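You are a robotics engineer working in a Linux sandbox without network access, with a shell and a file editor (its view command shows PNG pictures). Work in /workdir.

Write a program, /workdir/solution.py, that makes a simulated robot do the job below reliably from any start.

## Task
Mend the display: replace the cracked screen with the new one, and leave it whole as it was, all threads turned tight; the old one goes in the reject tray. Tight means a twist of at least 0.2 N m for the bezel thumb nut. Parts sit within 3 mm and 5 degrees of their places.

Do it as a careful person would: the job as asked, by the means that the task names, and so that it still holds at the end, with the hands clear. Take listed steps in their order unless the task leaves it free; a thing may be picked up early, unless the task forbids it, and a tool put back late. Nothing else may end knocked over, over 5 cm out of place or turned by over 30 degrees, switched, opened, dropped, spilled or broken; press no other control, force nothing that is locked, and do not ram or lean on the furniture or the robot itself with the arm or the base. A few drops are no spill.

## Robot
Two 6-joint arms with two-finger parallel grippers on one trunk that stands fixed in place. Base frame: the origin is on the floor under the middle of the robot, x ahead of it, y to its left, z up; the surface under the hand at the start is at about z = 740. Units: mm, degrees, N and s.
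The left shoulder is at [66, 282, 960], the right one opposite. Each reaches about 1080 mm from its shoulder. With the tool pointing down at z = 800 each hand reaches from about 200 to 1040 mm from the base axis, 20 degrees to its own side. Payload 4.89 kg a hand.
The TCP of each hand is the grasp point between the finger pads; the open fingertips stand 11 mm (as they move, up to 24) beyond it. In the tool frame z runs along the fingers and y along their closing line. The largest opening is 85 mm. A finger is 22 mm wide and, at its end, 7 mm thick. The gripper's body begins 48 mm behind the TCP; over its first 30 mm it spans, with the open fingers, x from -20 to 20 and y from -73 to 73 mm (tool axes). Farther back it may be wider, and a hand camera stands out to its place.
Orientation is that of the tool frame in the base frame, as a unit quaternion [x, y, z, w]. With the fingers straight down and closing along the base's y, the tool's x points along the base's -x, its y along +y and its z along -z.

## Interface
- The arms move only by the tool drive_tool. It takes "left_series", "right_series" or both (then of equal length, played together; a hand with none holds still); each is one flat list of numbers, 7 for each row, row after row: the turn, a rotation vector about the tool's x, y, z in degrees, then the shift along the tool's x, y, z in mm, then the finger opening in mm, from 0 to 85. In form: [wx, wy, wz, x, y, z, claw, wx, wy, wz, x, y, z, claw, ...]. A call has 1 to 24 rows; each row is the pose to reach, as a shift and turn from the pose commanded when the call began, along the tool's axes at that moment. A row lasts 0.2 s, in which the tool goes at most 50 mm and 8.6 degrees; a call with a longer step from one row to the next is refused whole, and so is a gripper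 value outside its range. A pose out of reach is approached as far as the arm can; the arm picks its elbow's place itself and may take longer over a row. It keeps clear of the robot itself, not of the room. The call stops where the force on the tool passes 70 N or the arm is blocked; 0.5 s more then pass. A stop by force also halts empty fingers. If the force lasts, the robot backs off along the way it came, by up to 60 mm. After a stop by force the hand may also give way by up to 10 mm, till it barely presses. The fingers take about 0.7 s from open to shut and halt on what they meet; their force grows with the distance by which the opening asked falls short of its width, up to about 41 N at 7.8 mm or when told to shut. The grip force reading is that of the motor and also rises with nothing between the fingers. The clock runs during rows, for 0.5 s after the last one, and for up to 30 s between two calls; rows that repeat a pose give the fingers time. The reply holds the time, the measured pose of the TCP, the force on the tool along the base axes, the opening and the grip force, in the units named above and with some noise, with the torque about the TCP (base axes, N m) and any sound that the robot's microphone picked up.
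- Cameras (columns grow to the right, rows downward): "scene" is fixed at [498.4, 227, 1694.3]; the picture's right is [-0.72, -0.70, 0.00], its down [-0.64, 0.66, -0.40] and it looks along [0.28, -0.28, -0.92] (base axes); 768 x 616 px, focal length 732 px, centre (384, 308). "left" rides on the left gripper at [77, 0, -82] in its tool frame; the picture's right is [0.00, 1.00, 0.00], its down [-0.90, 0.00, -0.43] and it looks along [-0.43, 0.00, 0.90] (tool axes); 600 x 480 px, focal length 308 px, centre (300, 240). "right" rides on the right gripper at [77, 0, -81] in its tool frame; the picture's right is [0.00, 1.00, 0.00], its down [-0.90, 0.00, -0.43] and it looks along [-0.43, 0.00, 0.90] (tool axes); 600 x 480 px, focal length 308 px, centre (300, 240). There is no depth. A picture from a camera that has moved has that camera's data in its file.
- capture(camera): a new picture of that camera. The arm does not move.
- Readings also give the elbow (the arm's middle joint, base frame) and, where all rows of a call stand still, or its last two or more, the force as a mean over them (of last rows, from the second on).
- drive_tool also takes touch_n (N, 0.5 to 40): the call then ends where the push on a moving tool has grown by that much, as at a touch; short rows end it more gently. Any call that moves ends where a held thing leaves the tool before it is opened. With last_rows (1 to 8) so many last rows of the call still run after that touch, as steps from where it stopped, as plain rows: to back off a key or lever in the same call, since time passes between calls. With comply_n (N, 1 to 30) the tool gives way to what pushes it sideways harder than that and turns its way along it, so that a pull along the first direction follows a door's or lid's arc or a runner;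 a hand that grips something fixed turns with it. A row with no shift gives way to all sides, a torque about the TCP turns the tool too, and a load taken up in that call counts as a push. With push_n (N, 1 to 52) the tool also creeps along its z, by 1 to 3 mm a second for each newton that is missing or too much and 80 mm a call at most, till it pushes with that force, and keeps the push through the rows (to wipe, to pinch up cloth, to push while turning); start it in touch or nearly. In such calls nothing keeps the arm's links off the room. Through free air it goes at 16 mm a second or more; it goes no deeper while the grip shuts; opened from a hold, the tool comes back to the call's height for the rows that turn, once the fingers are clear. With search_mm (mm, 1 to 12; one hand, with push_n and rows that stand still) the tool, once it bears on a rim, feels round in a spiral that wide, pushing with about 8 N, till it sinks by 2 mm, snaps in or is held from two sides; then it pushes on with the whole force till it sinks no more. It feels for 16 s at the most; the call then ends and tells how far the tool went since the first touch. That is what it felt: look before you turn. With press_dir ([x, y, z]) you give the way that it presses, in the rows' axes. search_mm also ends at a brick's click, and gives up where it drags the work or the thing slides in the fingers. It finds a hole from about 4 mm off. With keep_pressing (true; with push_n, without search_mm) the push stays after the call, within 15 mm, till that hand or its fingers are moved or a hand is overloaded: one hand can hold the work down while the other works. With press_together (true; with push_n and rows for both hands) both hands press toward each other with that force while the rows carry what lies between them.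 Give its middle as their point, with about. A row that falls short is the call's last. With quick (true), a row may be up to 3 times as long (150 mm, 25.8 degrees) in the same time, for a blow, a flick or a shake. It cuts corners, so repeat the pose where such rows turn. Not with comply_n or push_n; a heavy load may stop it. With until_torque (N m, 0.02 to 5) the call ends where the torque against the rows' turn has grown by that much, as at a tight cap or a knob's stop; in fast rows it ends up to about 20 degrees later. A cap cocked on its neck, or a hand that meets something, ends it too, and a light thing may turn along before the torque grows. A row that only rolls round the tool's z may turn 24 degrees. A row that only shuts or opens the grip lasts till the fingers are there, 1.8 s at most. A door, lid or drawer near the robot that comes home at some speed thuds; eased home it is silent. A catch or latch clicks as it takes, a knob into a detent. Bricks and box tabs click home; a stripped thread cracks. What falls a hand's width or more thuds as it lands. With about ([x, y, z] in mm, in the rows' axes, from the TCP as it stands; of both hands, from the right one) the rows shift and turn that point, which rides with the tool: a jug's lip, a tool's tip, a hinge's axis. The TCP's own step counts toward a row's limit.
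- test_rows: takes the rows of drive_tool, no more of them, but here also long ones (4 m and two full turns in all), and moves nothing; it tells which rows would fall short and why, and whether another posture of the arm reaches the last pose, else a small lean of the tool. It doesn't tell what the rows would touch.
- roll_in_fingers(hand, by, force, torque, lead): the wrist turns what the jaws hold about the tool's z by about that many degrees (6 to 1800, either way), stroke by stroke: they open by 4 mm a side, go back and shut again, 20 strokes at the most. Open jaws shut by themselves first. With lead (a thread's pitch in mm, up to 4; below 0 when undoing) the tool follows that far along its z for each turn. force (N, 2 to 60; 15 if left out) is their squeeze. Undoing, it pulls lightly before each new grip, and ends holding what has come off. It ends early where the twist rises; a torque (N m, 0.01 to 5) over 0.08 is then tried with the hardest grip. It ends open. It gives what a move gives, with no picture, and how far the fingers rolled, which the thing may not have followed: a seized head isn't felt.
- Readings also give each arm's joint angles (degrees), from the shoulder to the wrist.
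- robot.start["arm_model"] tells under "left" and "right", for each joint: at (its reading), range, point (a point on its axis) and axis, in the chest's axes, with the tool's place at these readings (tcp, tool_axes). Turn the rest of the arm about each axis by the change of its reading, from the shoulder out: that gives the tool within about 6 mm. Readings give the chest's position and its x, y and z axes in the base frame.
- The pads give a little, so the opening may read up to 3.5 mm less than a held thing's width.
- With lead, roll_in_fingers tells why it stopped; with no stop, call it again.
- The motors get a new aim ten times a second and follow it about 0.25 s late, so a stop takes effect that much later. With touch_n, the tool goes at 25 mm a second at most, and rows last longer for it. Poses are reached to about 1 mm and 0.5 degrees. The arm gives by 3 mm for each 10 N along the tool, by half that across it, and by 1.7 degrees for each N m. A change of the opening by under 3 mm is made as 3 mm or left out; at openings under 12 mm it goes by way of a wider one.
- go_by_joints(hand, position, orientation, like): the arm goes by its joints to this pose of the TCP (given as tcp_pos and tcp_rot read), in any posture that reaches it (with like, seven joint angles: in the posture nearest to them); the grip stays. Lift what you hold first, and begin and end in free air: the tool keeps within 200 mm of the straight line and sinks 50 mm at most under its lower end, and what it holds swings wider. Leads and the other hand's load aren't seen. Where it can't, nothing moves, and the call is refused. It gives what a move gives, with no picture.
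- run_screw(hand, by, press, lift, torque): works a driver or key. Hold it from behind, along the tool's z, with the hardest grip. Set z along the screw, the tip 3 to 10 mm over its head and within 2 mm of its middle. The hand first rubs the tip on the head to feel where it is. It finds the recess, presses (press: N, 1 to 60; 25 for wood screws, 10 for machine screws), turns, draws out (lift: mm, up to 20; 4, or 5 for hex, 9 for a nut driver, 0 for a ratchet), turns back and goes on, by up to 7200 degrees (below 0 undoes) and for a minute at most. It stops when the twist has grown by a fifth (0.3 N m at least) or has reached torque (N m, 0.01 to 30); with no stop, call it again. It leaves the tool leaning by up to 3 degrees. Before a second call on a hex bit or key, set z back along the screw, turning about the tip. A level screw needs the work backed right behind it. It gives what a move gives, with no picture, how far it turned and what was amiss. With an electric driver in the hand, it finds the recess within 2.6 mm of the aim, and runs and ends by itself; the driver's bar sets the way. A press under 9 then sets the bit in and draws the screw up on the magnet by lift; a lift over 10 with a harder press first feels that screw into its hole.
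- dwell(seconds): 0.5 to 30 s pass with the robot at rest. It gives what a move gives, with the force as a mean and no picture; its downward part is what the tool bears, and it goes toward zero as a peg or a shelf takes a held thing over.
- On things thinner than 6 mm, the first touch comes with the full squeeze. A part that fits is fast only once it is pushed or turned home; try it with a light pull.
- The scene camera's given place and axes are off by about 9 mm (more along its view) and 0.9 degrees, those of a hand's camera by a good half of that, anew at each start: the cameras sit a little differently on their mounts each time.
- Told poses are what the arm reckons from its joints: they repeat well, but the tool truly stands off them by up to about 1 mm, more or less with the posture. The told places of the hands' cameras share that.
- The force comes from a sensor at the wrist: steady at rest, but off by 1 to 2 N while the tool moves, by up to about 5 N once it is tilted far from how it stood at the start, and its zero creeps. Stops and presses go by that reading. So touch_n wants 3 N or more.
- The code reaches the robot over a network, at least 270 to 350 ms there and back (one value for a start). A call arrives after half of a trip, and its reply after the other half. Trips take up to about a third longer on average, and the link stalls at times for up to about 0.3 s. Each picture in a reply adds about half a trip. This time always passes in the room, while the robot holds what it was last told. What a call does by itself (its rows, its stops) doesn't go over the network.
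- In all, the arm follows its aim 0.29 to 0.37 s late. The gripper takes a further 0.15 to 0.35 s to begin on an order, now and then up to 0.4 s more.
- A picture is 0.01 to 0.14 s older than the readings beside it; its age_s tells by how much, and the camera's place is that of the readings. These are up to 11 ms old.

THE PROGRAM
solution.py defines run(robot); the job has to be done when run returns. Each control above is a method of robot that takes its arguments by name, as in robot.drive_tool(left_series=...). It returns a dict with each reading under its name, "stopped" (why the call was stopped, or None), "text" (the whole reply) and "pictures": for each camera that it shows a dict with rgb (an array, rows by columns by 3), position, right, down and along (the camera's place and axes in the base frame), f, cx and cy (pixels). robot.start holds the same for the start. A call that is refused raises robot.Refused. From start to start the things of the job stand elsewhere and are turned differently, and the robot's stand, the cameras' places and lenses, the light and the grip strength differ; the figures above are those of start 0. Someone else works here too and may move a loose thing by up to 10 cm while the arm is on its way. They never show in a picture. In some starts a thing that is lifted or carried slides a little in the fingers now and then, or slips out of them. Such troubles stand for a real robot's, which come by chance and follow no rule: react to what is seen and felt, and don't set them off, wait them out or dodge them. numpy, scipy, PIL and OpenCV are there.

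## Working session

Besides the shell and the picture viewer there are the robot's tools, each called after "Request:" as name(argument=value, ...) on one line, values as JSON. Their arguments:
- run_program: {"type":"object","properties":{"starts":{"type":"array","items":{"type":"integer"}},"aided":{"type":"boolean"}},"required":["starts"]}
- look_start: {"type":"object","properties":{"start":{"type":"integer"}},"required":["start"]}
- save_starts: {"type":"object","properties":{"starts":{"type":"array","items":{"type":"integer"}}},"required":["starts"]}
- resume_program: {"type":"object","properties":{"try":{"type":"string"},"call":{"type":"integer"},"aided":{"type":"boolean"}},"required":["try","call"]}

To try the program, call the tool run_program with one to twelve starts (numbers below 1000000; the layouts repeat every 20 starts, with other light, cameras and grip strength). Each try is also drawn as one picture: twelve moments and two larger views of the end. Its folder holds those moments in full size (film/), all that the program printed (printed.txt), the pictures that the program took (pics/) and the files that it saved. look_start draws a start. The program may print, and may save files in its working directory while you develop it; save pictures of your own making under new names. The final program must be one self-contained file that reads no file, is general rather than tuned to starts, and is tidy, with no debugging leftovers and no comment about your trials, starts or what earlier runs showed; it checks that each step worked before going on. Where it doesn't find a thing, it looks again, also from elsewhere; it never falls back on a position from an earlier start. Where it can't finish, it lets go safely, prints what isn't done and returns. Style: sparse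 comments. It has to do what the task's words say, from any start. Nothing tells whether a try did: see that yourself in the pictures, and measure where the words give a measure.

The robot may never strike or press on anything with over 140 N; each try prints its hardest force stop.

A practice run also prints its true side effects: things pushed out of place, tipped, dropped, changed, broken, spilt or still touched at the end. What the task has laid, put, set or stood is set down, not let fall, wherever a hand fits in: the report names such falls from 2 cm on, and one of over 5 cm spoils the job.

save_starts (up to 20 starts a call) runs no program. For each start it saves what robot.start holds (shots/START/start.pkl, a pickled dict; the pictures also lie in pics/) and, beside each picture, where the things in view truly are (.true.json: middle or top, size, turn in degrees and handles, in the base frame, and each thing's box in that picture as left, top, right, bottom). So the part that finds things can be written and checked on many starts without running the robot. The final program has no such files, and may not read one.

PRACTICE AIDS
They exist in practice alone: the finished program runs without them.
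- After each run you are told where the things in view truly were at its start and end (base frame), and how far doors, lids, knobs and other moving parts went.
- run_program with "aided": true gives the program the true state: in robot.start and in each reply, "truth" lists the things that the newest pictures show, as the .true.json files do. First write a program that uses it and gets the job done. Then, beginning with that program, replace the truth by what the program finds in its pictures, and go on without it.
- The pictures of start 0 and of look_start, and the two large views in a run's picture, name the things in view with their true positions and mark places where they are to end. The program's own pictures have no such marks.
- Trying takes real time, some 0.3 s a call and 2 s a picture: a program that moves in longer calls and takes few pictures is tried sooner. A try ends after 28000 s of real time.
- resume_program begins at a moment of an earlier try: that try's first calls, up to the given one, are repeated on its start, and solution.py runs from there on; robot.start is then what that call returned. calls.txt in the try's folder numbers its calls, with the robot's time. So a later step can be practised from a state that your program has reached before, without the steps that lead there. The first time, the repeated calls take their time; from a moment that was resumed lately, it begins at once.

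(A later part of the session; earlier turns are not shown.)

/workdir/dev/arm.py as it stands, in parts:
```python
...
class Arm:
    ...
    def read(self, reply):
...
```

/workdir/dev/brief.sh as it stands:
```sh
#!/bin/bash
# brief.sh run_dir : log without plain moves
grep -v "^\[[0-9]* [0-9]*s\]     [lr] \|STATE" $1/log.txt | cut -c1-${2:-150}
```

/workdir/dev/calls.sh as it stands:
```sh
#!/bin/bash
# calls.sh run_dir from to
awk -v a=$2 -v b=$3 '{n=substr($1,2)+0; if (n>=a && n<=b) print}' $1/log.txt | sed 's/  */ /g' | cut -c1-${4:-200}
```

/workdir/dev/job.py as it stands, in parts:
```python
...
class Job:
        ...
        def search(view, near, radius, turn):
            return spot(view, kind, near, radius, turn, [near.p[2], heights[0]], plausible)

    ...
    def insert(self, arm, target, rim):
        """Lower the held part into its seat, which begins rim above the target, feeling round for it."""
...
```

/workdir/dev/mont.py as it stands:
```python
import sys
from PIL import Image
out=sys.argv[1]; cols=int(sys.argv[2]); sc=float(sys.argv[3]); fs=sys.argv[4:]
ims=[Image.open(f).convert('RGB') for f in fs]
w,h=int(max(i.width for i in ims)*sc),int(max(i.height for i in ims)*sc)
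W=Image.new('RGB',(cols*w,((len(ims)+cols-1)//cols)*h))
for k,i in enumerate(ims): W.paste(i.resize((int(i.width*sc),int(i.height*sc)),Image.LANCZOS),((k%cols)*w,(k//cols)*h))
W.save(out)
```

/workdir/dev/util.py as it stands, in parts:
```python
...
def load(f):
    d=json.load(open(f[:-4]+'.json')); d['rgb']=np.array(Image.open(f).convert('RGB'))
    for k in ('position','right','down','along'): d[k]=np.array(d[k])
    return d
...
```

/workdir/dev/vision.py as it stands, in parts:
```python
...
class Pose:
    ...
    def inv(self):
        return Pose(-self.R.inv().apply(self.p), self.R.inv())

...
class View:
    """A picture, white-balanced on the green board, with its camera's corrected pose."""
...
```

```bash
cd /workdir; dev/brief.sh runs/009_start0 165 | sed -n '14,85p'
```

```text
[29 74s]   calib [ 2.39 -0.43 -6.99  0.21  0.04 -0.12] [763.8 74.8 785.5] yaw 90.29 tilt 0.24 0.3
[29 74s] STEP right undo_nut
[31 76s]   spot nut [764.3 -9.2 805.0] yaw 90.29 tilt 0.00 sup 0.79  TRUE [763.0, -9.0, 796.0] yaw -90.0 tilt 0 z [786.0, 806.0] 
[31 76s]   level nut [764.3 -9.2 805.5] yaw 90.29 tilt 0.00 sup 0.89
[65 167s] STEP right park_nut
[69 174s]   spot nut [683.5 17.8 784.5] yaw 270.46 tilt 0.01 sup 0.67  TRUE [683.0, 20.0, 771.0] yaw -37.0 tilt 0 z [761.0, 781.0] 
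[69 174s]   level nut [683.6 21.4 781.4] yaw 270.46 tilt 0.00 sup 0.79
[69 174s]   grip [-3.13  0.05  9.53] [ 0.04 -0.05 -0.  ]
[71 180s]   lowered: above by 0.28
[75 188s] STEP left undo_nut
[77 192s]   spot nut [765.9 158.2 805.7] yaw 89.43 tilt 0.00 sup 0.78  TRUE [764.0, 159.0, 796.0] yaw -90.0 tilt 0 z [786.0, 806.0] 
[77 192s]   level nut [765.9 158.2 805.5] yaw 89.43 tilt 0.00 sup 0.78
[111 283s] STEP left park_nut
[116 295s]   spot nut [683.2 122.2 777.0] yaw 89.49 tilt 0.28 sup 0.94  TRUE [683.0, 128.0, 771.0] yaw 165.0 tilt 2 z [760.0, 782.0] 
[116 295s]   level nut NOT LEVEL
[116 295s]   grip [-7.64  0.15 14.87] [-0.01  0.06  0.  ]
[118 300s]   lowered: above by -3.85
[120 304s] STEP left <lambda>
[123 308s]   spot rails [814.2 326.4 762.9] yaw 359.43 tilt 4.09 sup 0.58  
[123 308s]   level rails NOT LEVEL
[125 312s]   spot bezel [765.1 74.5 785.8] yaw 89.28 tilt 0.18 sup 0.82  TRUE [764.0, 75.0, 777.0] yaw -90.0 tilt 0 z [769.0, 786.0] 
[125 312s]   level bezel [765.1 74.4 785.5] yaw 89.26 tilt 0.00 sup 0.81
[133 329s]   spot bezel [863.7 326.9 792.5] yaw 89.62 tilt 0.85 sup 0.72  TRUE [863.0, 328.0, 784.0] yaw -90.0 tilt 1 z [775.0, 793.0] 
[133 329s]   level bezel [863.8 325.9 792.1] yaw 89.63 tilt 0.00 sup 0.42
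[133 329s]   grip [-1.62  0.29  7.12] [ 0.14  0.05 -0.18]
[135 334s]   lowered: above by -4.06
[137 338s] STEP left <lambda>
[140 341s]   spot rails [814.2 326.4 762.7] yaw 359.49 tilt 4.00 sup 0.50  
[140 341s]   level rails NOT LEVEL
[142 346s]   spot window [765.0 74.7 781.5] yaw 89.20 tilt 0.12 sup 1.00  TRUE [764.0, 75.0, 779.0] yaw -90.0 tilt 0 z [777.0, 782.0] 
[142 346s]   level window [764.9 74.7 781.5] yaw 89.20 tilt 0.00 sup 1.00
[150 361s]   spot window [766.9 327.4 779.2] yaw 89.71 tilt 0.39 sup 0.98  TRUE [766.0, 328.0, 777.0] yaw -90.0 tilt 0 z [775.0, 780.0] 
[150 361s]   level window [766.9 327.6 779.8] yaw 89.72 tilt 0.00 sup 0.97
[150 361s]   grip [-0.12  0.17 18.02] [-0.03  0.32 -0.32]
[152 366s]   lowered: above by -4.03
[156 375s] STEP right reject
[158 379s]   spot tray [843.8 -185.4 776.6] yaw 90.27 tilt 0.23 sup 1.00  TRUE [843.0, -185.0, 763.0] yaw -90.0 tilt 0 z [750.0, 776.0] 
[158 379s]   level tray [843.8 -185.4 775.5] yaw 90.29 tilt 0.00 sup 1.00
[160 383s]   spot screen [765.2 75.6 776.5] yaw 90.36 tilt 0.42 sup 0.98  TRUE [764.0, 75.0, 772.0] yaw -90.0 tilt 0 z [768.0, 777.0] 
[160 383s]   level screen [765.2 75.7 776.5] yaw 90.36 tilt 0.00 sup 0.99
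[168 399s]   spot screen [844.7 -184.9 774.6] yaw 270.38 tilt 0.50 sup 0.84  TRUE [844.0, -186.0, 770.0] yaw -90.0 tilt 1 z [765.0, 775.0] 
[168 399s]   level screen [844.8 -185.0 774.5] yaw 270.32 tilt 0.00 sup 0.79
[168 399s]   grip [-1.93  0.   16.  ] [-0.01 -0.36 -0.1 ]
[170 404s]   lowered: above by -0.1
[172 408s] STEP right <lambda>
[175 412s]   spot empty housing [764.8 75.0 767.3] yaw 90.33 tilt 0.81 sup 0.91  TRUE [764.0, 75.0, 774.0] yaw -90.0 tilt 0 z [750.0, 798.0] 
[175 412s]   level empty housing [764.9 75.0 767.5] yaw 90.28 tilt 0.00 sup 0.82
[177 416s]   spot screen [704.0 -184.8 767.1] yaw 90.32 tilt 0.61 sup 0.93  TRUE [703.0, -185.0, 763.0] yaw -90.0 tilt 0 z [759.0, 768.0] 
[177 416s]   level screen [704.0 -185.1 767.5] yaw 90.29 tilt 0.00 sup 0.97
[185 432s]   spot screen [766.6 75.4 795.6] yaw 270.72 tilt 0.06 sup 0.79  TRUE [766.0, 75.0, 791.0] yaw -90.0 tilt 0 z [787.0, 796.0] 
[185 432s]   level screen [766.6 75.5 795.5] yaw 270.73 tilt 0.00 sup 0.74
[185 432s]   grip [-1.83  0.01 16.21] [ 0.16 -0.03 -0.53]
[187 438s]   lowered: above by 13.1
[189 439s]   spot screen [766.0 73.4 792.8] yaw 270.22 tilt 0.16 sup 0.92  TRUE [765.0, 73.0, 788.0] yaw -90.0 tilt 0 z [784.0, 793.0] 
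[189 439s]   level screen [766.0 73.6 792.6] yaw 270.21 tilt 0.00 sup 0.91
[189 439s]   grip [-1.97  0.01 16.21] [ 0.15 -0.01 -0.52]
[191 444s]   lowered: above by 13.0
[193 445s]   spot screen [767.1 73.6 792.6] yaw 270.19 tilt 0.18 sup 0.98  TRUE [766.0, 73.0, 788.0] yaw -90.0 tilt 0 z [784.0, 793.0] 
[193 445s]   level screen [767.0 73.9 792.3] yaw 270.18 tilt 0.00 sup 0.92
[193 445s]   grip [-1.97  0.04 16.21] [ 0.17 -0.02 -0.49]
[195 450s]   lowered: above by 13.1
[197 451s]   spot screen [766.1 74.2 792.6] yaw 270.24 tilt 0.17 sup 0.93  TRUE [765.0, 73.0, 788.0] yaw -90.0 tilt 0 z [784.0, 793.0] 
[197 451s]   level screen [766.1 74.4 792.5] yaw 270.23 tilt 0.00 sup 0.91
[197 451s]   grip [-1.97  0.02 16.21] [ 0.16 -0.01 -0.52]
[199 456s]   lowered: above by 13.0
[201 457s]   spot screen [766.7 72.9 792.6] yaw 270.19 tilt 0.19 sup 0.97  TRUE [766.0, 72.0, 788.0] yaw -90.0 tilt 0 z [784.0, 793.0] 
[201 457s]   level screen [766.7 73.1 792.4] yaw 270.18 tilt 0.00 sup 0.92
[201 457s]   grip [-1.96  0.03 16.21] [ 0.16 -0.02 -0.49]
[203 462s]   lowered: above by 12.9
[205 464s]   spot screen [766.8 74.1 792.6] yaw 270.20 tilt 0.15 sup 0.98  TRUE [766.0, 74.0, 788.0] yaw -90.0 tilt 0 z [784.0, 793.0] 
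[205 464s]   level screen [766.7 74.4 792.4] yaw 270.18 tilt 0.00 sup 0.92
[205 464s]   grip [-1.96  0.03 16.21] [ 0.17 -0.01 -0.49]
```

```bash
cd /workdir; dev/calls.sh runs/009_start0 58 73 150; echo; dev/calls.sh runs/009_start0 107 119 150; echo;  dev/calls.sh runs/009_start0 176 196 150
```

```text
[58 150s] r 1 claw 38.0 tcp [764.5 -9. 820.4] err [ 0.17 0.2 -0.13] h 365.7 tilt 0.1 F [ 0.12 0.27 -0.12] M [-0.01 0.01 0.01] open 38.4 
[59 155s] r 15 claw 38.0 tcp [764.6 -9.1 820.4] err [ 0.27 0.1 -0.13] h 35.8 tilt 0.1 F [ 0.1 0.7 -0.1] M [-0.1 0.02 0. ] open 38.4 
[60 156s] r 1 claw 0 tcp [764.4 -8.8 820.5] err [ 0.07 0.4 -0.03] h 35.8 tilt 0.1 F [-0.62 1.47 0.28] M [-0.06 0.03 0.01] open 25.7 
[61 160s] r 14 claw 0 tcp [764.7 -9.3 820.9] err [ 0.37 -0.1 -0.55] h 365.7 tilt 0.1 F [-0.4 0.3 0.4] M [-0.04 -0.05 0.02] open 25.7 
[62 162s] r 4 claw 0 tcp [764.6 -9.4 824.6] err [ 0.27 -0.2 -0.35] h 365.8 tilt 0.1 F [0.5 0.3 0. ] M [-0.04 0.08 -0.01] open 25.7 
[63 164s] r 3 claw 0 tcp [764.5 -9.4 824.5] err [ 0.17 -0.2 -0.45] h 365.8 tilt 0.1 F [0.38 0.3 0.04] M [-0.04 0.05 -0.01] open 25.7 
[64 166s] r 5 claw 0 tcp [764.6 -9.3 829.5] err [ 0.27 -0.1 -0.65] h 365.8 tilt 0.1 F [ 0.5 0.4 -0.1] M [-0.04 0.07 0. ] open 25.7 
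[65 167s] r 3 claw 0 tcp [764.6 -9.3 829.5] err [ 0.27 -0.1 -0.65] h 365.8 tilt 0.1 F [0.37 0.47 0.02] M [-0.06 0.03 -0.01] open 25.7 
[65 167s] STEP right park_nut
[65 167s] STATE 3
[66 169s] r 2 claw 0 tcp [764.8 -9.5 831.6] err [ 0.47 -0.3 -0.42] h 365.8 tilt 0.1 F [ 0.2 0.4 -0.3] M [-0.04 0.03 0. ] open 25.7 
[67 173s] r 13 claw 0 tcp [682.6 19.5 831.6] err [ 0.52 0.13 -0.42] h 270.5 tilt 0.2 F [0.4 0.2 0. ] M [-0.01 0.06 0. ] open 25.7 
[68 174s] r 4 claw 0 tcp [682.3 19.5 790.8] err [ 0.22 0.13 -0.22] h 270.5 tilt 0.2 F [ 0.3 0.5 -0.1] M [-0.07 0.06 0.02] open 25.7 
[69 174s] spot nut [683.5 17.8 784.5] yaw 270.46 tilt 0.01 sup 0.67 TRUE [683.0, 20.0, 771.0] yaw -37.0 tilt 0 z [761.0, 781.0] 
[69 174s] level nut [683.6 21.4 781.4] yaw 270.46 tilt 0.00 sup 0.79
[69 174s] grip [-3.13 0.05 9.53] [ 0.04 -0.05 -0. ]
[70 177s] r 2 claw 0 tcp [682.4 16.4 784.5] err [ 0.24 0.15 -0.52] h 270.5 tilt 0.2 F [0. 0.2 0. ] M [-0.03 0.02 0.01] open 25.7 
[71 180s] r 12 {'touch_n': 3.5} claw 0 tcp [682.2 16.4 779.3] err [0.04 0.15 0. ] h 270.5 tilt 0.2 F [0.4 0.4 0.7] M [-0.04 0.04 0.01] open 25.7 stopp
[71 180s] lowered: above by 0.28
[72 182s] r 1 claw 38 tcp [682.2 16.4 779.3] err [0.04 0.15 0. ] h 270.5 tilt 0.2 F [0.11 0.16 0.32] M [-0.01 0.02 0.01] open 38.4 
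[73 183s] r 4 claw 38 tcp [682.5 16.6 801.1] err [ 0.34 0.35 -0.2 ] h 270.5 tilt 0.2 F [ 0.4 0. -0.2] M [0. 0.06 0. ] open 38.4 

[107 276s] l 14 claw 0 tcp [766.4 158.1 822.5] err [ 0.47 -0.1 0.96] h 334.7 tilt 0.3 F [-0.9 0. 0. ] M [-0.02 0.02 0. ] open 25.2 
[108 278s] l 4 claw 0 tcp [766.5 158.1 825.5] err [ 0.57 -0.1 0.46] h 334.7 tilt 0.4 F [0.1 0.4 0. ] M [-0.07 -0.01 -0.01] open 25.2 
[109 280s] l 3 claw 0 tcp [766.5 158.1 825.4] err [ 0.57 -0.1 0.36] h 334.7 tilt 0.4 F [0.09 0.49 0.03] M [-0.07 -0.01 0. ] open 25.2 
[110 282s] l 5 claw 0 tcp [766.4 157.8 830.9] err [ 0.47 -0.4 0.66] h 334.7 tilt 0.4 F [ 0.2 0.2 -0.6] M [-0.04 0.01 -0.01] open 25.2 
[111 283s] l 3 claw 0 tcp [766.4 157.8 830.8] err [ 0.47 -0.4 0.56] h 334.7 tilt 0.4 F [ 0.14 0.27 -0.54] M [-0.04 0.03 -0.02] open 25.2 
[111 283s] STEP left park_nut
[111 283s] STATE 5
[112 285s] l 2 claw 0 tcp [766.4 158. 833. ] err [ 0.47 -0.2 0.98] h 334.7 tilt 0.4 F [ 0.1 0.3 -0.3] M [-0.05 -0.01 -0.01] open 25.2 
[113 290s] l 20 claw 0 tcp [712.1 139.9 832.6] err [ 0.09 -0.02 0.58] h 176.5 tilt 0.2 F [ 0.5 0.4 -0.4] M [-0.05 0.05 -0.01] open 25.2 
[114 293s] l 12 claw 0 tcp [682.7 129.6 832.6] err [ 0.34 -0.26 0.58] h 89.5 tilt 0.2 F [-0.1 0.7 -0.2] M [-0.1 -0.03 0. ] open 25.2 
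[115 295s] l 4 claw 0 tcp [682.6 129.5 791.3] err [ 0.24 -0.36 0.28] h 89.5 tilt 0.2 F [0.7 0.4 0.2] M [-0.06 0.08 0. ] open 25.2 
[116 295s] spot nut [683.2 122.2 777.0] yaw 89.49 tilt 0.28 sup 0.94 TRUE [683.0, 128.0, 771.0] yaw 165.0 tilt 2 z [760.0, 782.0] 
[116 295s] level nut NOT LEVEL
[116 295s] grip [-7.64 0.15 14.87] [-0.01 0.06 0. ]
[117 297s] l 2 claw 0 tcp [683. 137.6 790.4] err [0.71 0.09 0.05] h 89.6 tilt 0.2 F [0.8 0.3 0. ] M [-0.05 0.08 -0.01] open 25.2 
[118 300s] l 12 {'touch_n': 3.5} claw 0 tcp [682.7 137.4 780.5] err [ 0.41 -0.11 0. ] h 89.6 tilt 0.2 F [-0.2 1.4 0.5] M [-0.21 -0.07 0. ] open 25.2 s
[118 300s] lowered: above by -3.85
[119 302s] l 1 claw 38 tcp [682.7 137.4 780.5] err [ 0.41 -0.11 0. ] h 89.5 tilt 0.2 F [-0.16 1.42 0.12] M [-0.22 -0.05 0.01] open 37.9 

[176 416s] r 9 claw 85 tcp [ 701.1 -185. 835.4] err [-0.1 0.34 -0.08] h 269.4 tilt 0.1 F [0.1 0.2 0. ] M [-0.02 0.02 0.01] open 84.7 
[177 416s] spot screen [704.0 -184.8 767.1] yaw 90.32 tilt 0.61 sup 0.93 TRUE [703.0, -185.0, 763.0] yaw -90.0 tilt 0 z [759.0, 768.0] 
[177 416s] level screen [704.0 -185.1 767.5] yaw 90.29 tilt 0.00 sup 0.97
[178 419s] r 3 claw 57 tcp [ 703.5 -185. 797. ] err [-0.46 0.1 -0.4 ] h 270.2 tilt 0.1 F [ 0.4 -0.3 0.1] M [0.05 0.06 0.02] open 56.9 
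[179 421s] r 5 {'touch_n': 5} claw 57 tcp [ 704.3 -184.9 783.6] err [0.34 0.2 0.2 ] h 270.3 tilt 0.2 F [ 0.4 -0.4 0.3] M [0.06 0.06 0.02] open 56.9 
[180 423s] r 1 claw 0 tcp [ 704.3 -184.8 783.7] err [0.34 0.3 0.3 ] h 270.3 tilt 0.2 F [ 0.51 -0.27 0.37] M [0.05 0.07 0.02] open 42.0 
[181 425s] r 4 claw 0 tcp [ 704. -184.7 791.1] err [ 0.04 0.4 -0.3 ] h 270.3 tilt 0.2 F [ 0.5 0. -1. ] M [0.02 0.07 0.01] open 42.0 
[182 427s] r 5 claw 0 tcp [ 703.9 -184.9 827.9] err [-0.06 0.2 0.2 ] h 270.3 tilt 0.2 F [ 0.6 0. -0.5] M [0.01 0.08 0.01] open 42.0 
[183 431s] r 12 claw 0 tcp [765.1 75.1 827.4] err [ 0.23 -0.22 -0.3 ] h 270.2 tilt 0.2 F [ 0.2 -0.2 -0.6] M [0.03 0.03 0.01] open 42.0 
[184 432s] r 3 claw 0 tcp [765.4 75. 811.4] err [ 0.53 -0.32 -0.3 ] h 270.3 tilt 0.2 F [ 0.1 -0.4 -0.7] M [0.06 0.01 0.02] open 42.0 
[185 432s] spot screen [766.6 75.4 795.6] yaw 270.72 tilt 0.06 sup 0.79 TRUE [766.0, 75.0, 791.0] yaw -90.0 tilt 0 z [787.0, 796.0] 
[185 432s] level screen [766.6 75.5 795.5] yaw 270.73 tilt 0.00 sup 0.74
[185 432s] grip [-1.83 0.01 16.21] [ 0.16 -0.03 -0.53]
[186 436s] r 2 claw 0 tcp [765.1 73.6 809.5] err [0.18 0.44 0.3 ] h 269.7 tilt 0.2 F [ 0.4 -0.2 -0.7] M [0.03 0.07 0.03] open 42.0 
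[187 438s] r 18 {'touch_n': 3.5} claw 0 tcp [765.4 73.6 805.8] err [0.48 0.44 0. ] h 269.7 tilt 0.2 F [-0.3 -0.4 0.8] M [0.02 0. 0.03] open 42.0 stopp
[187 438s] lowered: above by 13.1
[188 439s] r 2 claw 0 tcp [764.9 72.9 808.5] err [-0.02 -0.26 -0.3 ] h 269.8 tilt 0.2 F [ 0.6 -0.1 -0.7] M [0.02 0.1 0.02] open 42.0 
[189 439s] spot screen [766.0 73.4 792.8] yaw 270.22 tilt 0.16 sup 0.92 TRUE [765.0, 73.0, 788.0] yaw -90.0 tilt 0 z [784.0, 793.0] 
[189 439s] level screen [766.0 73.6 792.6] yaw 270.21 tilt 0.00 sup 0.91
[189 439s] grip [-1.97 0.01 16.21] [ 0.15 -0.01 -0.52]
[190 442s] r 2 claw 0 tcp [766.1 72.7 809.2] err [ 0.59 -0.32 0. ] h 269.7 tilt 0.2 F [ 0.4 0. -1. ] M [0. 0.06 0.02] open 42.0 
[191 444s] r 18 {'touch_n': 3.5} claw 0 tcp [766. 73.2 805.7] err [0.49 0.18 0. ] h 269.8 tilt 0.2 F [0.8 0.2 0.7] M [-0.03 0.12 0.01] open 42.0 stopp
[191 444s] lowered: above by 13.0
[192 445s] r 2 claw 0 tcp [766. 73. 808.3] err [ 0.49 -0.02 -0.4 ] h 269.8 tilt 0.2 F [ 0.5 0.2 -0.6] M [-0.03 0.09 0.02] open 42.0 
[193 445s] spot screen [767.1 73.6 792.6] yaw 270.19 tilt 0.18 sup 0.98 TRUE [766.0, 73.0, 788.0] yaw -90.0 tilt 0 z [784.0, 793.0] 
[193 445s] level screen [767.0 73.9 792.3] yaw 270.18 tilt 0.00 sup 0.92
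[193 445s] grip [-1.97 0.04 16.21] [ 0.17 -0.02 -0.49]
[194 448s] r 2 claw 0 tcp [764.4 73.4 809.4] err [0.05 0.38 0.2 ] h 269.7 tilt 0.2 F [ 0.7 -0.4 -0.9] M [0.07 0.1 0.01] open 42.0 
[195 450s] r 18 {'touch_n': 3.5} claw 0 tcp [764.9 73.3 805.8] err [0.55 0.28 0. ] h 269.7 tilt 0.2 F [ 0.5 -0.3 0.8] M [0.04 0.09 0.02] open 42.0 sto
[195 450s] lowered: above by 13.1
[196 451s] r 2 claw 0 tcp [764.8 73.4 808.5] err [ 0.45 0.38 -0.3 ] h 269.7 tilt 0.2 F [ 0.5 -0.3 -0.5] M [0.04 0.08 0.01] open 42.0 
```

```bash
cd /workdir; ls runs/009_start0/pics | head -8; cat runs/009_start0/pics/185_right.json; echo; cat shots/0/pics/000_right.json; cat > dev/t9.py <<'E'
import sys,re,glob,json,pickle; sys.path.insert(0,'dev')
from vision import *; from util import load
np.set_printoptions(suppress=True,precision=2)
R=sys.argv[1]
log=open(R+'/log.txt').read().split('\n')
d=pickle.load(open('shots/%d/start.pkl'%(int(R.split('start')[1])%20),'rb'))
mount={n:Pose(d[n+'_tcp_pos'],Rot.from_quat(d[n+'_tcp_rot'])).inv()*View(d['pictures'][n]).told for n in ('left','right')}
print({n:m.p for n,m in mount.items()})
for f in sorted(glob.glob(R+'/pics/*.png'))[:34]:
    k=int(f.split('/')[-1].split('_')[0]); n=f.split('_')[-1][:-4]
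    if k==0: continue
    l=[l for l in log if l.startswith(f'[{k-1} ') and ' tcp ' in l]
    if not l: continue
    tcp=np.array(re.search(r'tcp \[(.*?)\]',l[0]).group(1).split(),float)
    t=View(load(f)).told*mount[n].inv()
    print(k,n,tcp,t.p-tcp,round(t.yaw,1), t.R.inv().apply(t.p-tcp))
E
python dev/t9.py runs/009_start0
```

```text
000_left.json
000_left.png
000_right.json
000_right.png
000_scene.json
000_scene.png
003_left.json
003_left.png

{"position": [607.7, -204.1, 1086.0], "right": [0.0018, 1.0, -0.0015], "down": [0.9035, -0.0009, 0.4285], "along": [0.4285, -0.0022, -0.9035], "f": 307.7, "cx": 300.0, "cy": 240.0, "age_s": 0.098}{'left': array([ 76.34,   0.25, -80.95]), 'right': array([ 75.66,   0.15, -80.75])}
6 left [764.1  75.6 857.7] [35.84 -0.86  4.74] 180.1 [-35.85  -0.88  -4.7 ]
8 left [764.2  75.3 852.6] [1.01 0.14 5.15] 269.9 [-0.15 -0.99 -5.16]
12 left [764.6 157.8 839.6] [ -0.04 -81.73  13.22] 89.9 [-81.78   0.15 -12.93]
23 right [766.8  74.5 858.9] [-2.45 -1.58 56.94] 270.1 [  1.88   2.53 -56.93]
26 right [764.4  -9.  868.3] [37.15 84.01 -0.07] 180.1 [-37.27  83.95  -0.05]
28 right [763.8  -9.2 829.2] [ 4.11 85.22 34.17] 90.2 [ 85.2    4.43 -34.17]
33 right [764.3  -9.4 837.1] [ 3.58 83.03 21.22] 269.8 [-83.    -3.23 -21.38]
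42 right [764.5  -8.3 816.7] [ 0.23 73.99 18.48] 269.8 [-73.99   0.11 -18.45]
93 right [766.3 157.8 818.4] [ -82.61 -139.51  -27.51] 270.5 [138.81  83.72  27.68]
102 left [766.1 158.  820.3] [ -1.29 -75.82  16.22] 89.9 [-75.86  -1.07 -16.06]
149 left [766.4 327.6 825.4] [ -83.23 -197.62  -33.59] 89.5 [-198.15  -81.46   34.79]
156 left [766.1 327.4 835.5] [50.86 -3.5  50.3 ] 89.9 [ -3.52  51.13 -50.03]
168 left [ 843.6 -185.6  790.5] [ 19.92 513.1    8.71] 89.4 [513.26  14.97  -9.1 ]
175 left [764.2  66.6 835.8] [ 50.93 260.76  49.33] 89.9 [260.6   50.42 -50.68]
177 left [ 701.1 -185.   835.4] [ 63.23 259.51   6.09] 89.4 [260.14  60.5   -7.01]
195 right [764.4  73.4 809.4] [  67.73 -251.58   76.12] 269.4 [251.06 -70.24 -75.58]
197 right [764.8  73.4 808.5] [ 1.07 -0.62 28.09] 269.4 [  0.7  -1.  -28.1]
216 right [764.8  72.3 805.8] [ -62.73 -258.93   29.56] 269.3 [259.63  59.76 -29.57]
225 right [765.9  73.1 805.6] [0.75 0.62 6.11] 270.2 [-0.62 -0.74 -6.12]
229 right [766.1  73.4 805.7] [-0.06 -1.76  3.13] 269.7 [ 1.76  0.06 -3.13]
233 right [764.8  73.2 805.7] [ 2.31 -1.26  2.83] 269.7 [ 1.25 -2.31 -2.83]
237 right [765.5  72.4 805.8] [0.7  0.04 2.93] 269.7 [-0.05 -0.69 -2.94]
242 right [765.2  73.3 808.5] [ 1.53 -2.17  0.12] 269.7 [ 2.17 -1.54 -0.12]
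246 right [766.   72.7 808.5] [ 0.82 -0.26  0.13] 269.7 [ 0.25 -0.82 -0.14]
250 right [764.6  73.9 808.7] [ 2.34 -2.75 -0.06] 269.7 [ 2.74 -2.35  0.05]
254 right [764.6  72.2 808. ] [1.33 0.35 0.84] 269.7 [-0.36 -1.33 -0.85]cat: runs/009_start0/pics/185_right.json: No such file or directory
```

```bash
cd /workdir; cat > dev/t9.py <<'E'
import sys,re,glob,json,pickle; sys.path.insert(0,'dev')
from vision import *; from util import load
np.set_printoptions(suppress=True,precision=2)
R=sys.argv[1]
log=open(R+'/log.txt').read().split('\n')
d=pickle.load(open('shots/%d/start.pkl'%(int(R.split('start')[1])%20),'rb'))
mount={n:Pose(d[n+'_tcp_pos'],Rot.from_quat(d[n+'_tcp_rot'])).inv()*View(d['pictures'][n]).told for n in ('left','right')}
caps=[int(l.split()[0]) for l in open(R+'/calls.txt') if 'capture' in l]
fs=[f for f in sorted(glob.glob(R+'/pics/*.png')) if '000_' not in f]
print(len(caps),len(fs),caps[:5],fs[:5])
for k,f in list(zip(caps,fs))[:30]:
    n=f.split('_')[-1][:-4]
    l=[l for l in log if l.startswith(f'[{k-1} ') and ' tcp ' in l]
    if not l: continue
    tcp=np.array(re.search(r'tcp \[(.*?)\]',l[0]).group(1).split(),float)
    t=View(load(f)).told*mount[n].inv()
    print(k,n,tcp,t.p-tcp,round(t.yaw,1), t.R.inv().apply(t.p-tcp))
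E
python dev/t9.py runs/009_start0
```

```text
77 77 [2, 4, 6, 9, 17] ['runs/009_start0/pics/003_left.png', 'runs/009_start0/pics/006_left.png', 'runs/009_start0/pics/008_left.png', 'runs/009_start0/pics/012_left.png', 'runs/009_start0/pics/023_right.png']
2 left [740.2  77.4 916.1] [0.72 0.61 0.18] 90.2 [ 0.6   0.72 -0.18]
4 left [799.8  75.  862.4] [ 0.14 -0.26  0.04] 180.1 [-0.14 -0.26 -0.05]
6 left [764.1  75.6 857.7] [ 1.11 -0.16  0.05] 269.9 [ 0.15 -1.11 -0.06]
9 left [764.1  75.3 852.5] [0.46 0.77 0.32] 89.9 [ 0.77  0.46 -0.32]
17 right [763.4  74.1 915.4] [ 0.95 -1.18  0.44] 270.1 [ 1.18 -0.95 -0.44]
19 right [801.9  74.9 868.3] [-0.35  0.11 -0.07] 180.1 [0.35 0.11 0.07]
21 right [766.7  74.9 862.8] [1.21 1.12 0.57] 90.2 [ 1.12  1.22 -0.56]
24 right [766.6  74.8 858.2] [ 1.28 -1.17  0.12] 269.8 [ 1.17 -1.28 -0.13]
31 right [763.5  66.9 835.3] [ 1.23 -1.21 -0.12] 269.8 [ 1.21 -1.23  0.12]
69 right [682.3  19.5 790.8] [ 1.39 -1.21  0.09] 270.5 [ 1.22 -1.38 -0.09]
77 left [764.1  81.6 836.1] [0.71 0.58 0.42] 89.9 [ 0.58  0.71 -0.42]
116 left [682.6 129.5 791.3] [0.57 0.48 0.51] 89.5 [ 0.48  0.56 -0.52]
123 left [816.3 323.3 885.9] [ 0.66  0.6  -0.1 ] 89.9 [0.6  0.65 0.1 ]
125 left [764.   73.9 845.6] [0.4  0.28 0.23] 89.5 [ 0.28  0.39 -0.23]
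133 left [862.5 326.8 799.3] [ 1.02  0.7  -0.09] 89.4 [0.71 1.01 0.09]
140 left [814.4 326.9 884.9] [0.73 0.46 0.23] 89.9 [ 0.46  0.73 -0.23]
142 left [763.8  73.6 841. ] [0.53 0.91 0.49] 89.4 [ 0.92  0.52 -0.49]
150 left [766.2 327.6 797.6] [0.51 0.22 0.17] 89.4 [ 0.23  0.51 -0.17]
158 right [ 830.9 -177.1  885.3] [ 1.23 -1.08  0.22] 269.4 [ 1.07 -1.24 -0.23]
160 right [764.7  74.3 836.5] [ 1.17 -1.52  0.09] 269.4 [ 1.5  -1.19 -0.09]
168 right [ 843.6 -185.6  790.5] [ 1.18 -1.24 -0.02] 270.2 [ 1.25 -1.18  0.03]
175 right [764.2  66.6 835.8] [ 0.96 -1.47  0.03] 269.8 [ 1.47 -0.97 -0.03]
177 right [ 701.1 -185.   835.4] [ 0.97 -1.63 -0.04] 269.3 [ 1.62 -0.99  0.03]
185 right [765.4  75.  811.4] [ 1.25 -1.28  0.31] 270.2 [ 1.28 -1.24 -0.32]
189 right [764.9  72.9 808.5] [ 1.14 -1.26  0.33] 269.7 [ 1.25 -1.15 -0.34]
193 right [766.   73.  808.3] [ 1.11 -1.06  0.23] 269.7 [ 1.06 -1.12 -0.23]
197 right [764.8  73.4 808.5] [ 1.4  -0.96  0.23] 269.7 [ 0.95 -1.4  -0.24]
201 right [765.4  72.3 808.5] [ 1.33 -1.17  0.12] 269.7 [ 1.17 -1.34 -0.12]
205 right [765.4  73.8 808.5] [ 1.42 -1.36  0.13] 269.7 [ 1.35 -1.42 -0.14]
209 right [765.8  72.6 808.5] [ 1.14 -1.45  0.14] 269.7 [ 1.44 -1.14 -0.14]
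```

```bash
cd /workdir; dev/brief.sh runs/009_start14 150 | sed -n '/STEP right reject/,$p' | head -22; echo; dev/brief.sh runs/009_start9 200 | sed -n '/STEP right reject/,$p' | head -14;  dev/calls.sh runs/009_start9 158 186 210 | grep " tcp "; ls runs/009_start9/fit* | tail -12 | tr '\n' ' '; ls runs/009_start14/fit* | tail -9| tr '\n' ' '
```

```text
[156 370s] STEP right reject
[158 374s]   spot tray [941.9 -236.3 776.1] yaw 90.39 tilt 0.17 sup 1.00  TRUE [943.0, -235.0, 763.0] yaw -90.0 tilt 0 z [750.0, 776.0] 
[158 374s]   level tray [941.9 -236.3 775.3] yaw 90.39 tilt 0.00 sup 1.00
[160 378s]   spot screen [861.7 24.2 776.4] yaw 90.68 tilt 0.28 sup 0.99  TRUE [863.0, 25.0, 772.0] yaw -90.0 tilt 0 z [768.0, 777.0] 
[160 378s]   level screen [861.7 24.3 776.3] yaw 90.66 tilt 0.00 sup 0.98
[169 396s]   spot screen [940.6 -236.5 773.5] yaw 270.47 tilt 0.58 sup 0.77  TRUE [942.0, -236.0, 770.0] yaw -90.0 tilt 0 z [765.0, 775.0] 
[169 396s]   level screen [940.6 -236.3 774.0] yaw 270.45 tilt 0.00 sup 0.72
[169 396s]   grip [-23.16  -0.26  15.95] [0.21 0.07 0.26]
[171 401s]   lowered: above by 0.2
[173 404s] STEP right <lambda>
[176 409s]   spot empty housing [860.8 23.1 766.5] yaw 90.41 tilt 0.92 sup 0.86  TRUE [862.0, 25.0, 774.0] yaw -90.0 tilt 0 z [750.0, 798.0] 
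[176 409s]   level empty housing [860.8 23.0 767.3] yaw 90.40 tilt 0.00 sup 0.72
[178 413s]   spot screen [801.5 -235.8 767.1] yaw 90.39 tilt 0.23 sup 0.97  TRUE [803.0, -235.0, 763.0] yaw -90.0 tilt 0 z [759.0, 768.0] 
[178 413s]   level screen [801.5 -235.8 767.3] yaw 90.37 tilt 0.00 sup 0.97
[187 430s]   spot screen [860.3 14.5 796.0] yaw 269.89 tilt 0.80 sup 0.61  TRUE [861.0, 24.0, 790.0] yaw -90.0 tilt 4 z [781.0, 798.0] 
[187 430s]   level screen [860.3 13.5 796.0] yaw 269.84 tilt 0.00 sup 0.43
[187 430s]   grip [-13.    -0.58  16.12] [0.24 0.33 0.4 ]
[189 435s]   lowered: above by 18.17
[191 436s]   spot screen None  TRUE [860.0, 35.0, 791.0] yaw -89.0 tilt 4 z [783.0, 799.0] near [859.6 24.0 797.2] yaw 270.41 tilt 0.22
[191 436s] RETRY the new screen does not show in the fingers
[193 440s]   spot screen None  TRUE [860.0, 35.0, 791.0] yaw -89.0 tilt 4 z [782.0, 799.0] near [859.6 24.0 797.1] yaw 270.41 tilt 0.22
[193 440s] RETRY the new screen does not show in the fingers

[156 366s] STEP right reject
[158 369s]   spot tray [867.4 -163.5 776.4] yaw 78.55 tilt 0.07 sup 1.00  TRUE [866.0, -162.0, 763.0] yaw -103.0 tilt 0 z [750.0, 776.0] 
[158 369s]   level tray [867.3 -163.5 775.5] yaw 78.55 tilt 0.00 sup 1.00
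[160 374s]   spot screen [816.0 74.0 776.4] yaw 91.14 tilt 0.50 sup 0.98  TRUE [815.0, 74.0, 772.0] yaw -90.0 tilt 0 z [768.0, 777.0] 
[160 374s]   level screen [816.0 74.1 776.5] yaw 91.16 tilt 0.00 sup 0.99
[166 387s] RETRY the cracked screen slipped out of the fingers
[169 391s]   spot tray [867.8 -163.2 776.6] yaw 78.57 tilt 0.23 sup 0.77  TRUE [866.0, -162.0, 763.0] yaw -103.0 tilt 0 z [750.0, 776.0] 
[169 391s]   level tray [867.7 -163.2 775.5] yaw 78.64 tilt 0.00 sup 0.77
[171 393s]   spot screen None  TRUE [854.0, -109.0, 772.0] yaw -102.0 tilt 13 z [754.0, 790.0] near [867.2 -163.0 811.5] yaw 258.55 tilt 0.00
[173 397s]   spot screen None  TRUE [854.0, -109.0, 772.0] yaw -102.0 tilt 13 z [754.0, 790.0] near [867.2 -163.0 758.5] yaw 258.55 tilt 0.00
[175 402s]   spot screen None  TRUE [854.0, -109.0, 772.0] yaw -102.0 tilt 13 z [754.0, 790.0] near [797.2 -83.0 758.5] yaw 258.55 tilt 0.00
[177 408s]   spot screen None  TRUE [854.0, -109.0, 772.0] yaw -102.0 tilt 13 z [754.0, 790.0] near [937.2 -83.0 758.5] yaw 258.55 tilt 0.00
[179 412s]   spot screen None  TRUE [854.0, -109.0, 772.0] yaw -102.0 tilt 13 z [754.0, 790.0] near [937.2 -243.0 758.5] yaw 258.55 tilt 0.00
[181 417s]   spot screen [853.1 -111.3 767.8] yaw 258.07 tilt 1.52 sup 0.64  TRUE [854.0, -109.0, 772.0] yaw -102.0 tilt 13 z [754.0, 790.0] 
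[159 374s] r 9 claw 85 tcp [814.8 74.5 836.7] err [ 0.89 -0.06 -0.28] h 269.4 tilt 0.3 F [ 0. -0.8 -0.3] M [0.13 0.01 0.01] open 84.8 
[161 376s] r 2 claw 57 tcp [816.9 73.7 805.9] err [ 0.9 -0.36 -0.5 ] h 271.0 tilt 0.2 F [-0.3 -0.3 0.4] M [ 0.04 -0.05 0.01] open 56.8 
[162 378s] r 5 {'touch_n': 5} claw 57 tcp [816.7 73.8 792.1] err [ 0.7 -0.26 -0.3 ] h 271.0 tilt 0.1 F [-0.3 -0.5 -0.5] M [ 0.07 -0.03 0. ] open 56.8 
[163 381s] r 1 claw 0 tcp [815.1 73.9 792.4] err [-0.9 -0.16 0. ] h 271.0 tilt 0.2 F [-3.52 -1.12 0.47] M [ 0.08 0.13 -0.01] open 42.5 
[164 382s] r 4 claw 0 tcp [815.1 74.3 798.2] err [-0.9 0.24 -2.2 ] h 271.0 tilt 0.2 F [-3.4 -0.9 -3.1] M [ 0.11 0.13 -0.02] open 42.5 
[165 384s] r 4 claw 0 tcp [816.8 74. 827.1] err [ 0.8 -0.06 -0.3 ] h 271.0 tilt 0.4 F [ 0. -0.1 -2. ] M [ 0.02 0.01 -0.02] open 42.5 
[167 389s] r 1 claw 29.5 tcp [ 867.2 -163.3 827.8] err [ 0.05 -0.09 0.4 ] h 258.5 tilt 0.1 F [-0.89 0.19 -0.51] M [ 0. -0.1 0. ] open 30.0 
[168 391s] r 3 claw 85 tcp [ 867.1 -163.5 885.8] err [-0.18 -0.04 0.32] h 258.5 tilt 0.3 F [-0.4 0. -0.7] M [ 0. -0.06 0. ] open 85.2 
[170 393s] r 2 claw 85 tcp [ 867. -163.3 871.4] err [-0.19 -0.27 -0.08] h 258.5 tilt 0.3 F [ 0.5 -0.3 -0.5] M [0.04 0.08 0. ] open 85.2 
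[172 397s] r 3 claw 85 tcp [ 867.5 -163.4 928.6] err [ 0.31 -0.37 0.12] h 269.9 tilt 0.4 F [-0.1 0. -0.5] M [ 0.01 -0.01 0. ] open 85.2 
[174 402s] r 5 claw 85 tcp [796.5 -83.4 928.9] err [-0.69 -0.37 0.42] h 269.9 tilt 0.2 F [ 0.2 -0.6 -0.5] M [0.11 0.02 0.01] open 85.2 
[176 408s] r 4 claw 85 tcp [ 888.1 -101.8 928.7] err [-0.2 0.01 0.22] h 269.9 tilt 0.3 F [-0.3 -0.1 -0.6] M [ 0.01 -0.05 0. ] open 85.2 
[178 412s] r 6 claw 85 tcp [ 929.8 -244.6 928.8] err [ 0.01 -0.08 0.32] h 269.9 tilt 0.2 F [ 0.4 0.2 -1.1] M [-0.01 0.07 0.01] open 85.2 
[180 417s] r 5 claw 85 tcp [ 797.1 -243.2 928.6] err [-0.09 -0.17 0.12] h 269.9 tilt 0.2 F [ 0.3 -0.2 -0.7] M [0.04 0.06 0. ] open 85.2 
[182 422s] r 6 claw 85 tcp [ 852.8 -111.3 835.2] err [-0.31 -0.01 -0.28] h 258.3 tilt 0.0 F [ 0.3 -0.2 -0.9] M [0.03 0.03 0. ] open 85.2 
[184 426s] r 2 claw 57 tcp [ 854.9 -114. 805.7] err [ 0.04 -0.32 0.29] h 258.8 tilt 0.2 F [ 0. 0.1 -0.4] M [-0.01 0.01 0.01] open 57.2 
[185 428s] r 5 {'touch_n': 5} claw 57 tcp [ 855.1 -113.6 792.2] err [0.24 0.08 0.79] h 258.3 tilt 12.3 F [ 0.3 0.6 -0.2] M [-0.09 0.04 0.02] open 57.2 
[186 429s] r 2 claw 57 tcp [ 855. -113.5 790.7] err [ 0.14 0.18 -0.15] h 258.4 tilt 12.3 F [ 0. 0.2 -0.2] M [-0.04 0.02 0.01] open 57.2 
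runs/009_start9/fit_0169_021.jpg runs/009_start9/fit_0171_022.jpg runs/009_start9/fit_0173_023.jpg runs/009_start9/fit_0175_024.jpg runs/009_start9/fit_0177_025.jpg runs/009_start9/fit_0179_026.jpg runs/009_start9/fit_0181_027.jpg runs/009_start9/fit_0183_028.jpg runs/009_start9/fit_0194_029.jpg runs/009_start9/fit_0196_030.jpg runs/009_start9/fit_0198_031.jpg runs/009_start9/fit_0200_032.jpg runs/009_start14/fit_0176_022.jpg runs/009_start14/fit_0178_023.jpg runs/009_start14/fit_0187_024.jpg runs/009_start14/fit_0191_025.jpg runs/009_start14/fit_0193_026.jpg runs/009_start14/fit_0195_027.jpg runs/009_start14/fit_0197_028.jpg runs/009_start14/fit_0199_029.jpg runs/009_start14/fit_0201_030.jpg 
```

```bash
cd /workdir; python dev/mont.py pics/a.png 3 1 runs/009_start0/fit_0069* runs/009_start0/fit_0116* runs/009_start14/fit_0187* runs/009_start9/fit_0171* runs/009_start9/fit_0183* runs/009_start9/fit_0194*; dev/calls.sh runs/009_start9 183 204 170; dev/calls.sh runs/009_start14 178 190 150 | grep " tcp "; grep -n "^16[4-7] " runs/009_start9/calls.txt
```

```text
[183 422s] spot screen [855.6 -110.3 775.9] yaw 258.96 tilt 12.51 sup 0.99 TRUE [854.0, -109.0, 772.0] yaw -102.0 tilt 13 z [754.0, 790.0] 
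[183 422s] level screen NOT LEVEL
[184 426s] r 2 claw 57 tcp [ 854.9 -114. 805.7] err [ 0.04 -0.32 0.29] h 258.8 tilt 0.2 F [ 0. 0.1 -0.4] M [-0.01 0.01 0.01] open 57.2 
[185 428s] r 5 {'touch_n': 5} claw 57 tcp [ 855.1 -113.6 792.2] err [0.24 0.08 0.79] h 258.3 tilt 12.3 F [ 0.3 0.6 -0.2] M [-0.09 0.04 0.02] open 57.2 
[186 429s] r 2 claw 57 tcp [ 855. -113.5 790.7] err [ 0.14 0.18 -0.15] h 258.4 tilt 12.3 F [ 0. 0.2 -0.2] M [-0.04 0.02 0.01] open 57.2 
[187 431s] r 2 claw 57 tcp [ 854.8 -113.7 791.8] err [-0.06 -0.02 0.45] h 258.4 tilt 12.3 F [ 0.2 0.4 -0.8] M [-0.05 0.04 0. ] open 57.2 
[188 437s] r 1 claw 0 tcp [ 854.7 -113.8 792.1] err [-0.16 -0.12 0.75] h 258.2 tilt 12.4 F [-0.33 0.47 1.27] M [-0.12 0.01 -0.08] open 44.8 
[189 438s] r 4 claw 0 tcp [ 854.8 -113.8 798.9] err [-0.06 -0.12 -0.45] h 258.3 tilt 12.4 F [ 0.4 0.3 -3.2] M [0.04 0.07 0.01] open 44.8 
[190 440s] r 4 claw 0 tcp [ 854.7 -113.8 827.2] err [-0.16 -0.12 -0.5 ] h 258.3 tilt 12.4 F [ 0.2 0.6 -3. ] M [-0.02 0.05 -0.02] open 44.8 
[191 442s] r 4 claw 0 tcp [ 867.6 -163.6 828.1] err [-0.06 -0.32 -0.01] h 258.8 tilt 0.1 F [ 0. 0.2 -2.7] M [0.04 0.03 0.01] open 44.8 
[192 444s] r 4 claw 0 tcp [ 868.3 -164.3 798.2] err [0. 0. 0.] h 259.0 tilt 0.8 F [-3.2 -3.5 11.2] M [0.44 0.08 0.12] open 44.8 it fell short
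[192 444s] RETRY the right arm was stopped: it fell short
[193 445s] r 2 claw 0 tcp [ 868.8 -164. 791.3] err [ 1.14 -0.72 0.19] h 258.3 tilt 0.2 F [ 0.4 -3.9 11. ] M [ 0.36 0.03 -0.01] open 44.8 
[194 445s] spot screen None TRUE [870.0, -165.0, 772.0] yaw -102.0 tilt 12 z [754.0, 789.0] near [868.6 -165.2 774.7] yaw 258.36 tilt 0.23
[194 445s] RETRY the cracked screen does not show in the fingers
[195 449s] r 2 claw 0 tcp [ 868.4 -163.4 791.3] err [ 0.74 -0.12 0.19] h 258.3 tilt 0.3 F [ 0.86 -2.46 10.96] M [ 0.3 0.03 -0.03] open 44.8 
[196 449s] spot screen None TRUE [869.0, -165.0, 772.0] yaw -102.0 tilt 12 z [754.0, 789.0] near [868.7 -164.5 774.9] yaw 258.35 tilt 0.32
[196 449s] RETRY the cracked screen does not show in the fingers
[197 452s] r 2 claw 0 tcp [ 868.3 -163.2 791.3] err [0.64 0.08 0.19] h 258.3 tilt 0.3 F [ 0.91 -1.79 11.02] M [ 0.3 0.05 -0.02] open 44.8 
[198 452s] spot screen None TRUE [869.0, -164.0, 772.0] yaw -102.0 tilt 12 z [754.0, 790.0] near [868.5 -164.3 774.8] yaw 258.37 tilt 0.34
[198 452s] RETRY the cracked screen does not show in the fingers
[199 456s] r 2 claw 0 tcp [ 868.2 -163. 791.3] err [0.54 0.28 0.19] h 258.4 tilt 0.3 F [ 0.77 -1.4 11.1 ] M [ 0.26 0.07 -0.02] open 44.8 
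[200 456s] spot screen None TRUE [869.0, -164.0, 772.0] yaw -102.0 tilt 12 z [754.0, 790.0] near [868.5 -164.1 774.8] yaw 258.38 tilt 0.37
[200 456s] RETRY the cracked screen does not show in the fingers
[201 459s] r 20 {'touch_n': 3.5} claw 0 tcp [ 868.3 -162.5 791.3] err [0.64 0.78 0.19] h 258.3 tilt 0.5 F [-0.5 -0.4 1.3] M [ 0.18 -0.12 -0.02] open 44.8 stopped in row 3
[202 461s] r 1 claw 54 tcp [ 866.9 -162.3 790.8] err [-0.76 0.98 -0.31] h 258.3 tilt 0.9 F [ 0.28 -0.27 -0.38] M [ 0.02 -0.03 0.01] open 53.5 
[203 462s] r 3 claw 54 tcp [ 867. -162.6 804.8] err [-0.66 0.68 -0.31] h 258.3 tilt 0.9 F [ 0.1 -0.6 -1.2] M [0.07 0.02 0.01] open 53.5 
[204 464s] r 2 claw 54 tcp [ 867.8 -161.7 835. ] err [ 0.14 1.58 -0.48] h 258.4 tilt 0.9 F [ 0.5 -0.6 -0.9] M [0.08 0.08 0. ] open 53.5 
[179 415s] r 2 claw 57 tcp [ 801.1 -259.7 835.4] err [-0.55 0.1 0.12] h 270.3 tilt 0.1 F [-0.5 0.8 0.5] M [-0.11 -0.07 -0.01] open 57.2 
[180 416s] r 3 claw 57 tcp [ 801.5 -259.6 797. ] err [-0.15 0.2 -0.2 ] h 270.3 tilt 0.1 F [0.1 0.5 0.6] M [-0.07 0.01 0.01] open 57.2 
[181 418s] r 5 {'touch_n': 5} claw 57 tcp [ 801.1 -259.4 783.3] err [-0.55 0.4 0.1 ] h 270.3 tilt 0.1 F [0.4 0.9 0.6] M [-0.1 0.06 0.02] open 57.2 
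[182 421s] r 1 claw 0 tcp [ 801.1 -259.4 783.4] err [-0.55 0.4 0.2 ] h 270.3 tilt 0.2 F [0.19 0.8 0.64] M [-0.07 0.03 0.01] open 42.5 
[183 423s] r 4 claw 0 tcp [ 801. -259.4 791.1] err [-0.65 0.4 -0.1 ] h 270.3 tilt 0.1 F [ 0. 0.5 -0.7] M [-0.09 0. 0. ] open 42.5 
[184 425s] r 5 claw 0 tcp [ 801.1 -259.4 827.8] err [-0.55 0.4 0.33] h 270.3 tilt 0.1 F [-0.3 0.4 -0.2] M [-0.07 -0.06 -0.01] open 42.5 
[185 428s] r 12 claw 0 tcp [861.3 -0.6 827.8] err [ 0.37 -0.05 0.33] h 270.3 tilt 0.1 F [ 0.2 -0.6 0.1] M [0.07 0.02 0. ] open 42.0 
[186 430s] r 3 claw 0 tcp [861.3 -0.5 811.9] err [0.37 0.05 0.43] h 270.3 tilt 0.4 F [-0.5 1.7 1.8] M [-0.05 0. 0.03] open 42.0 
[188 433s] r 2 claw 0 tcp [860.7 9.8 810.9] err [ 0.26 -0.11 2.07] h 270.7 tilt 0.8 F [ 0.2 -0.8 3.5] M [0.26 0.02 0. ] open 42.0 
[189 435s] r 18 {'touch_n': 3.5} claw 0 tcp [861.5 10.6 810.5] err [1.06 0.69 1.67] h 270.9 tilt 0.9 F [-0.4 0.2 1.4] M [ 0.13 -0.08 0.02] open 42.0 s
[190 436s] r 2 claw 0 tcp [860.4 10.2 813.1] err [-0.04 0.29 1.27] h 270.9 tilt 0.6 F [-0.2 0.8 -0.6] M [-0.12 -0.03 -0.01] open 42.0 
164:164 382.5 s drive_tool
165:165 384.3 s drive_tool
166:166 387.3 s drive_tool
167:167 389.1 s drive_tool
```

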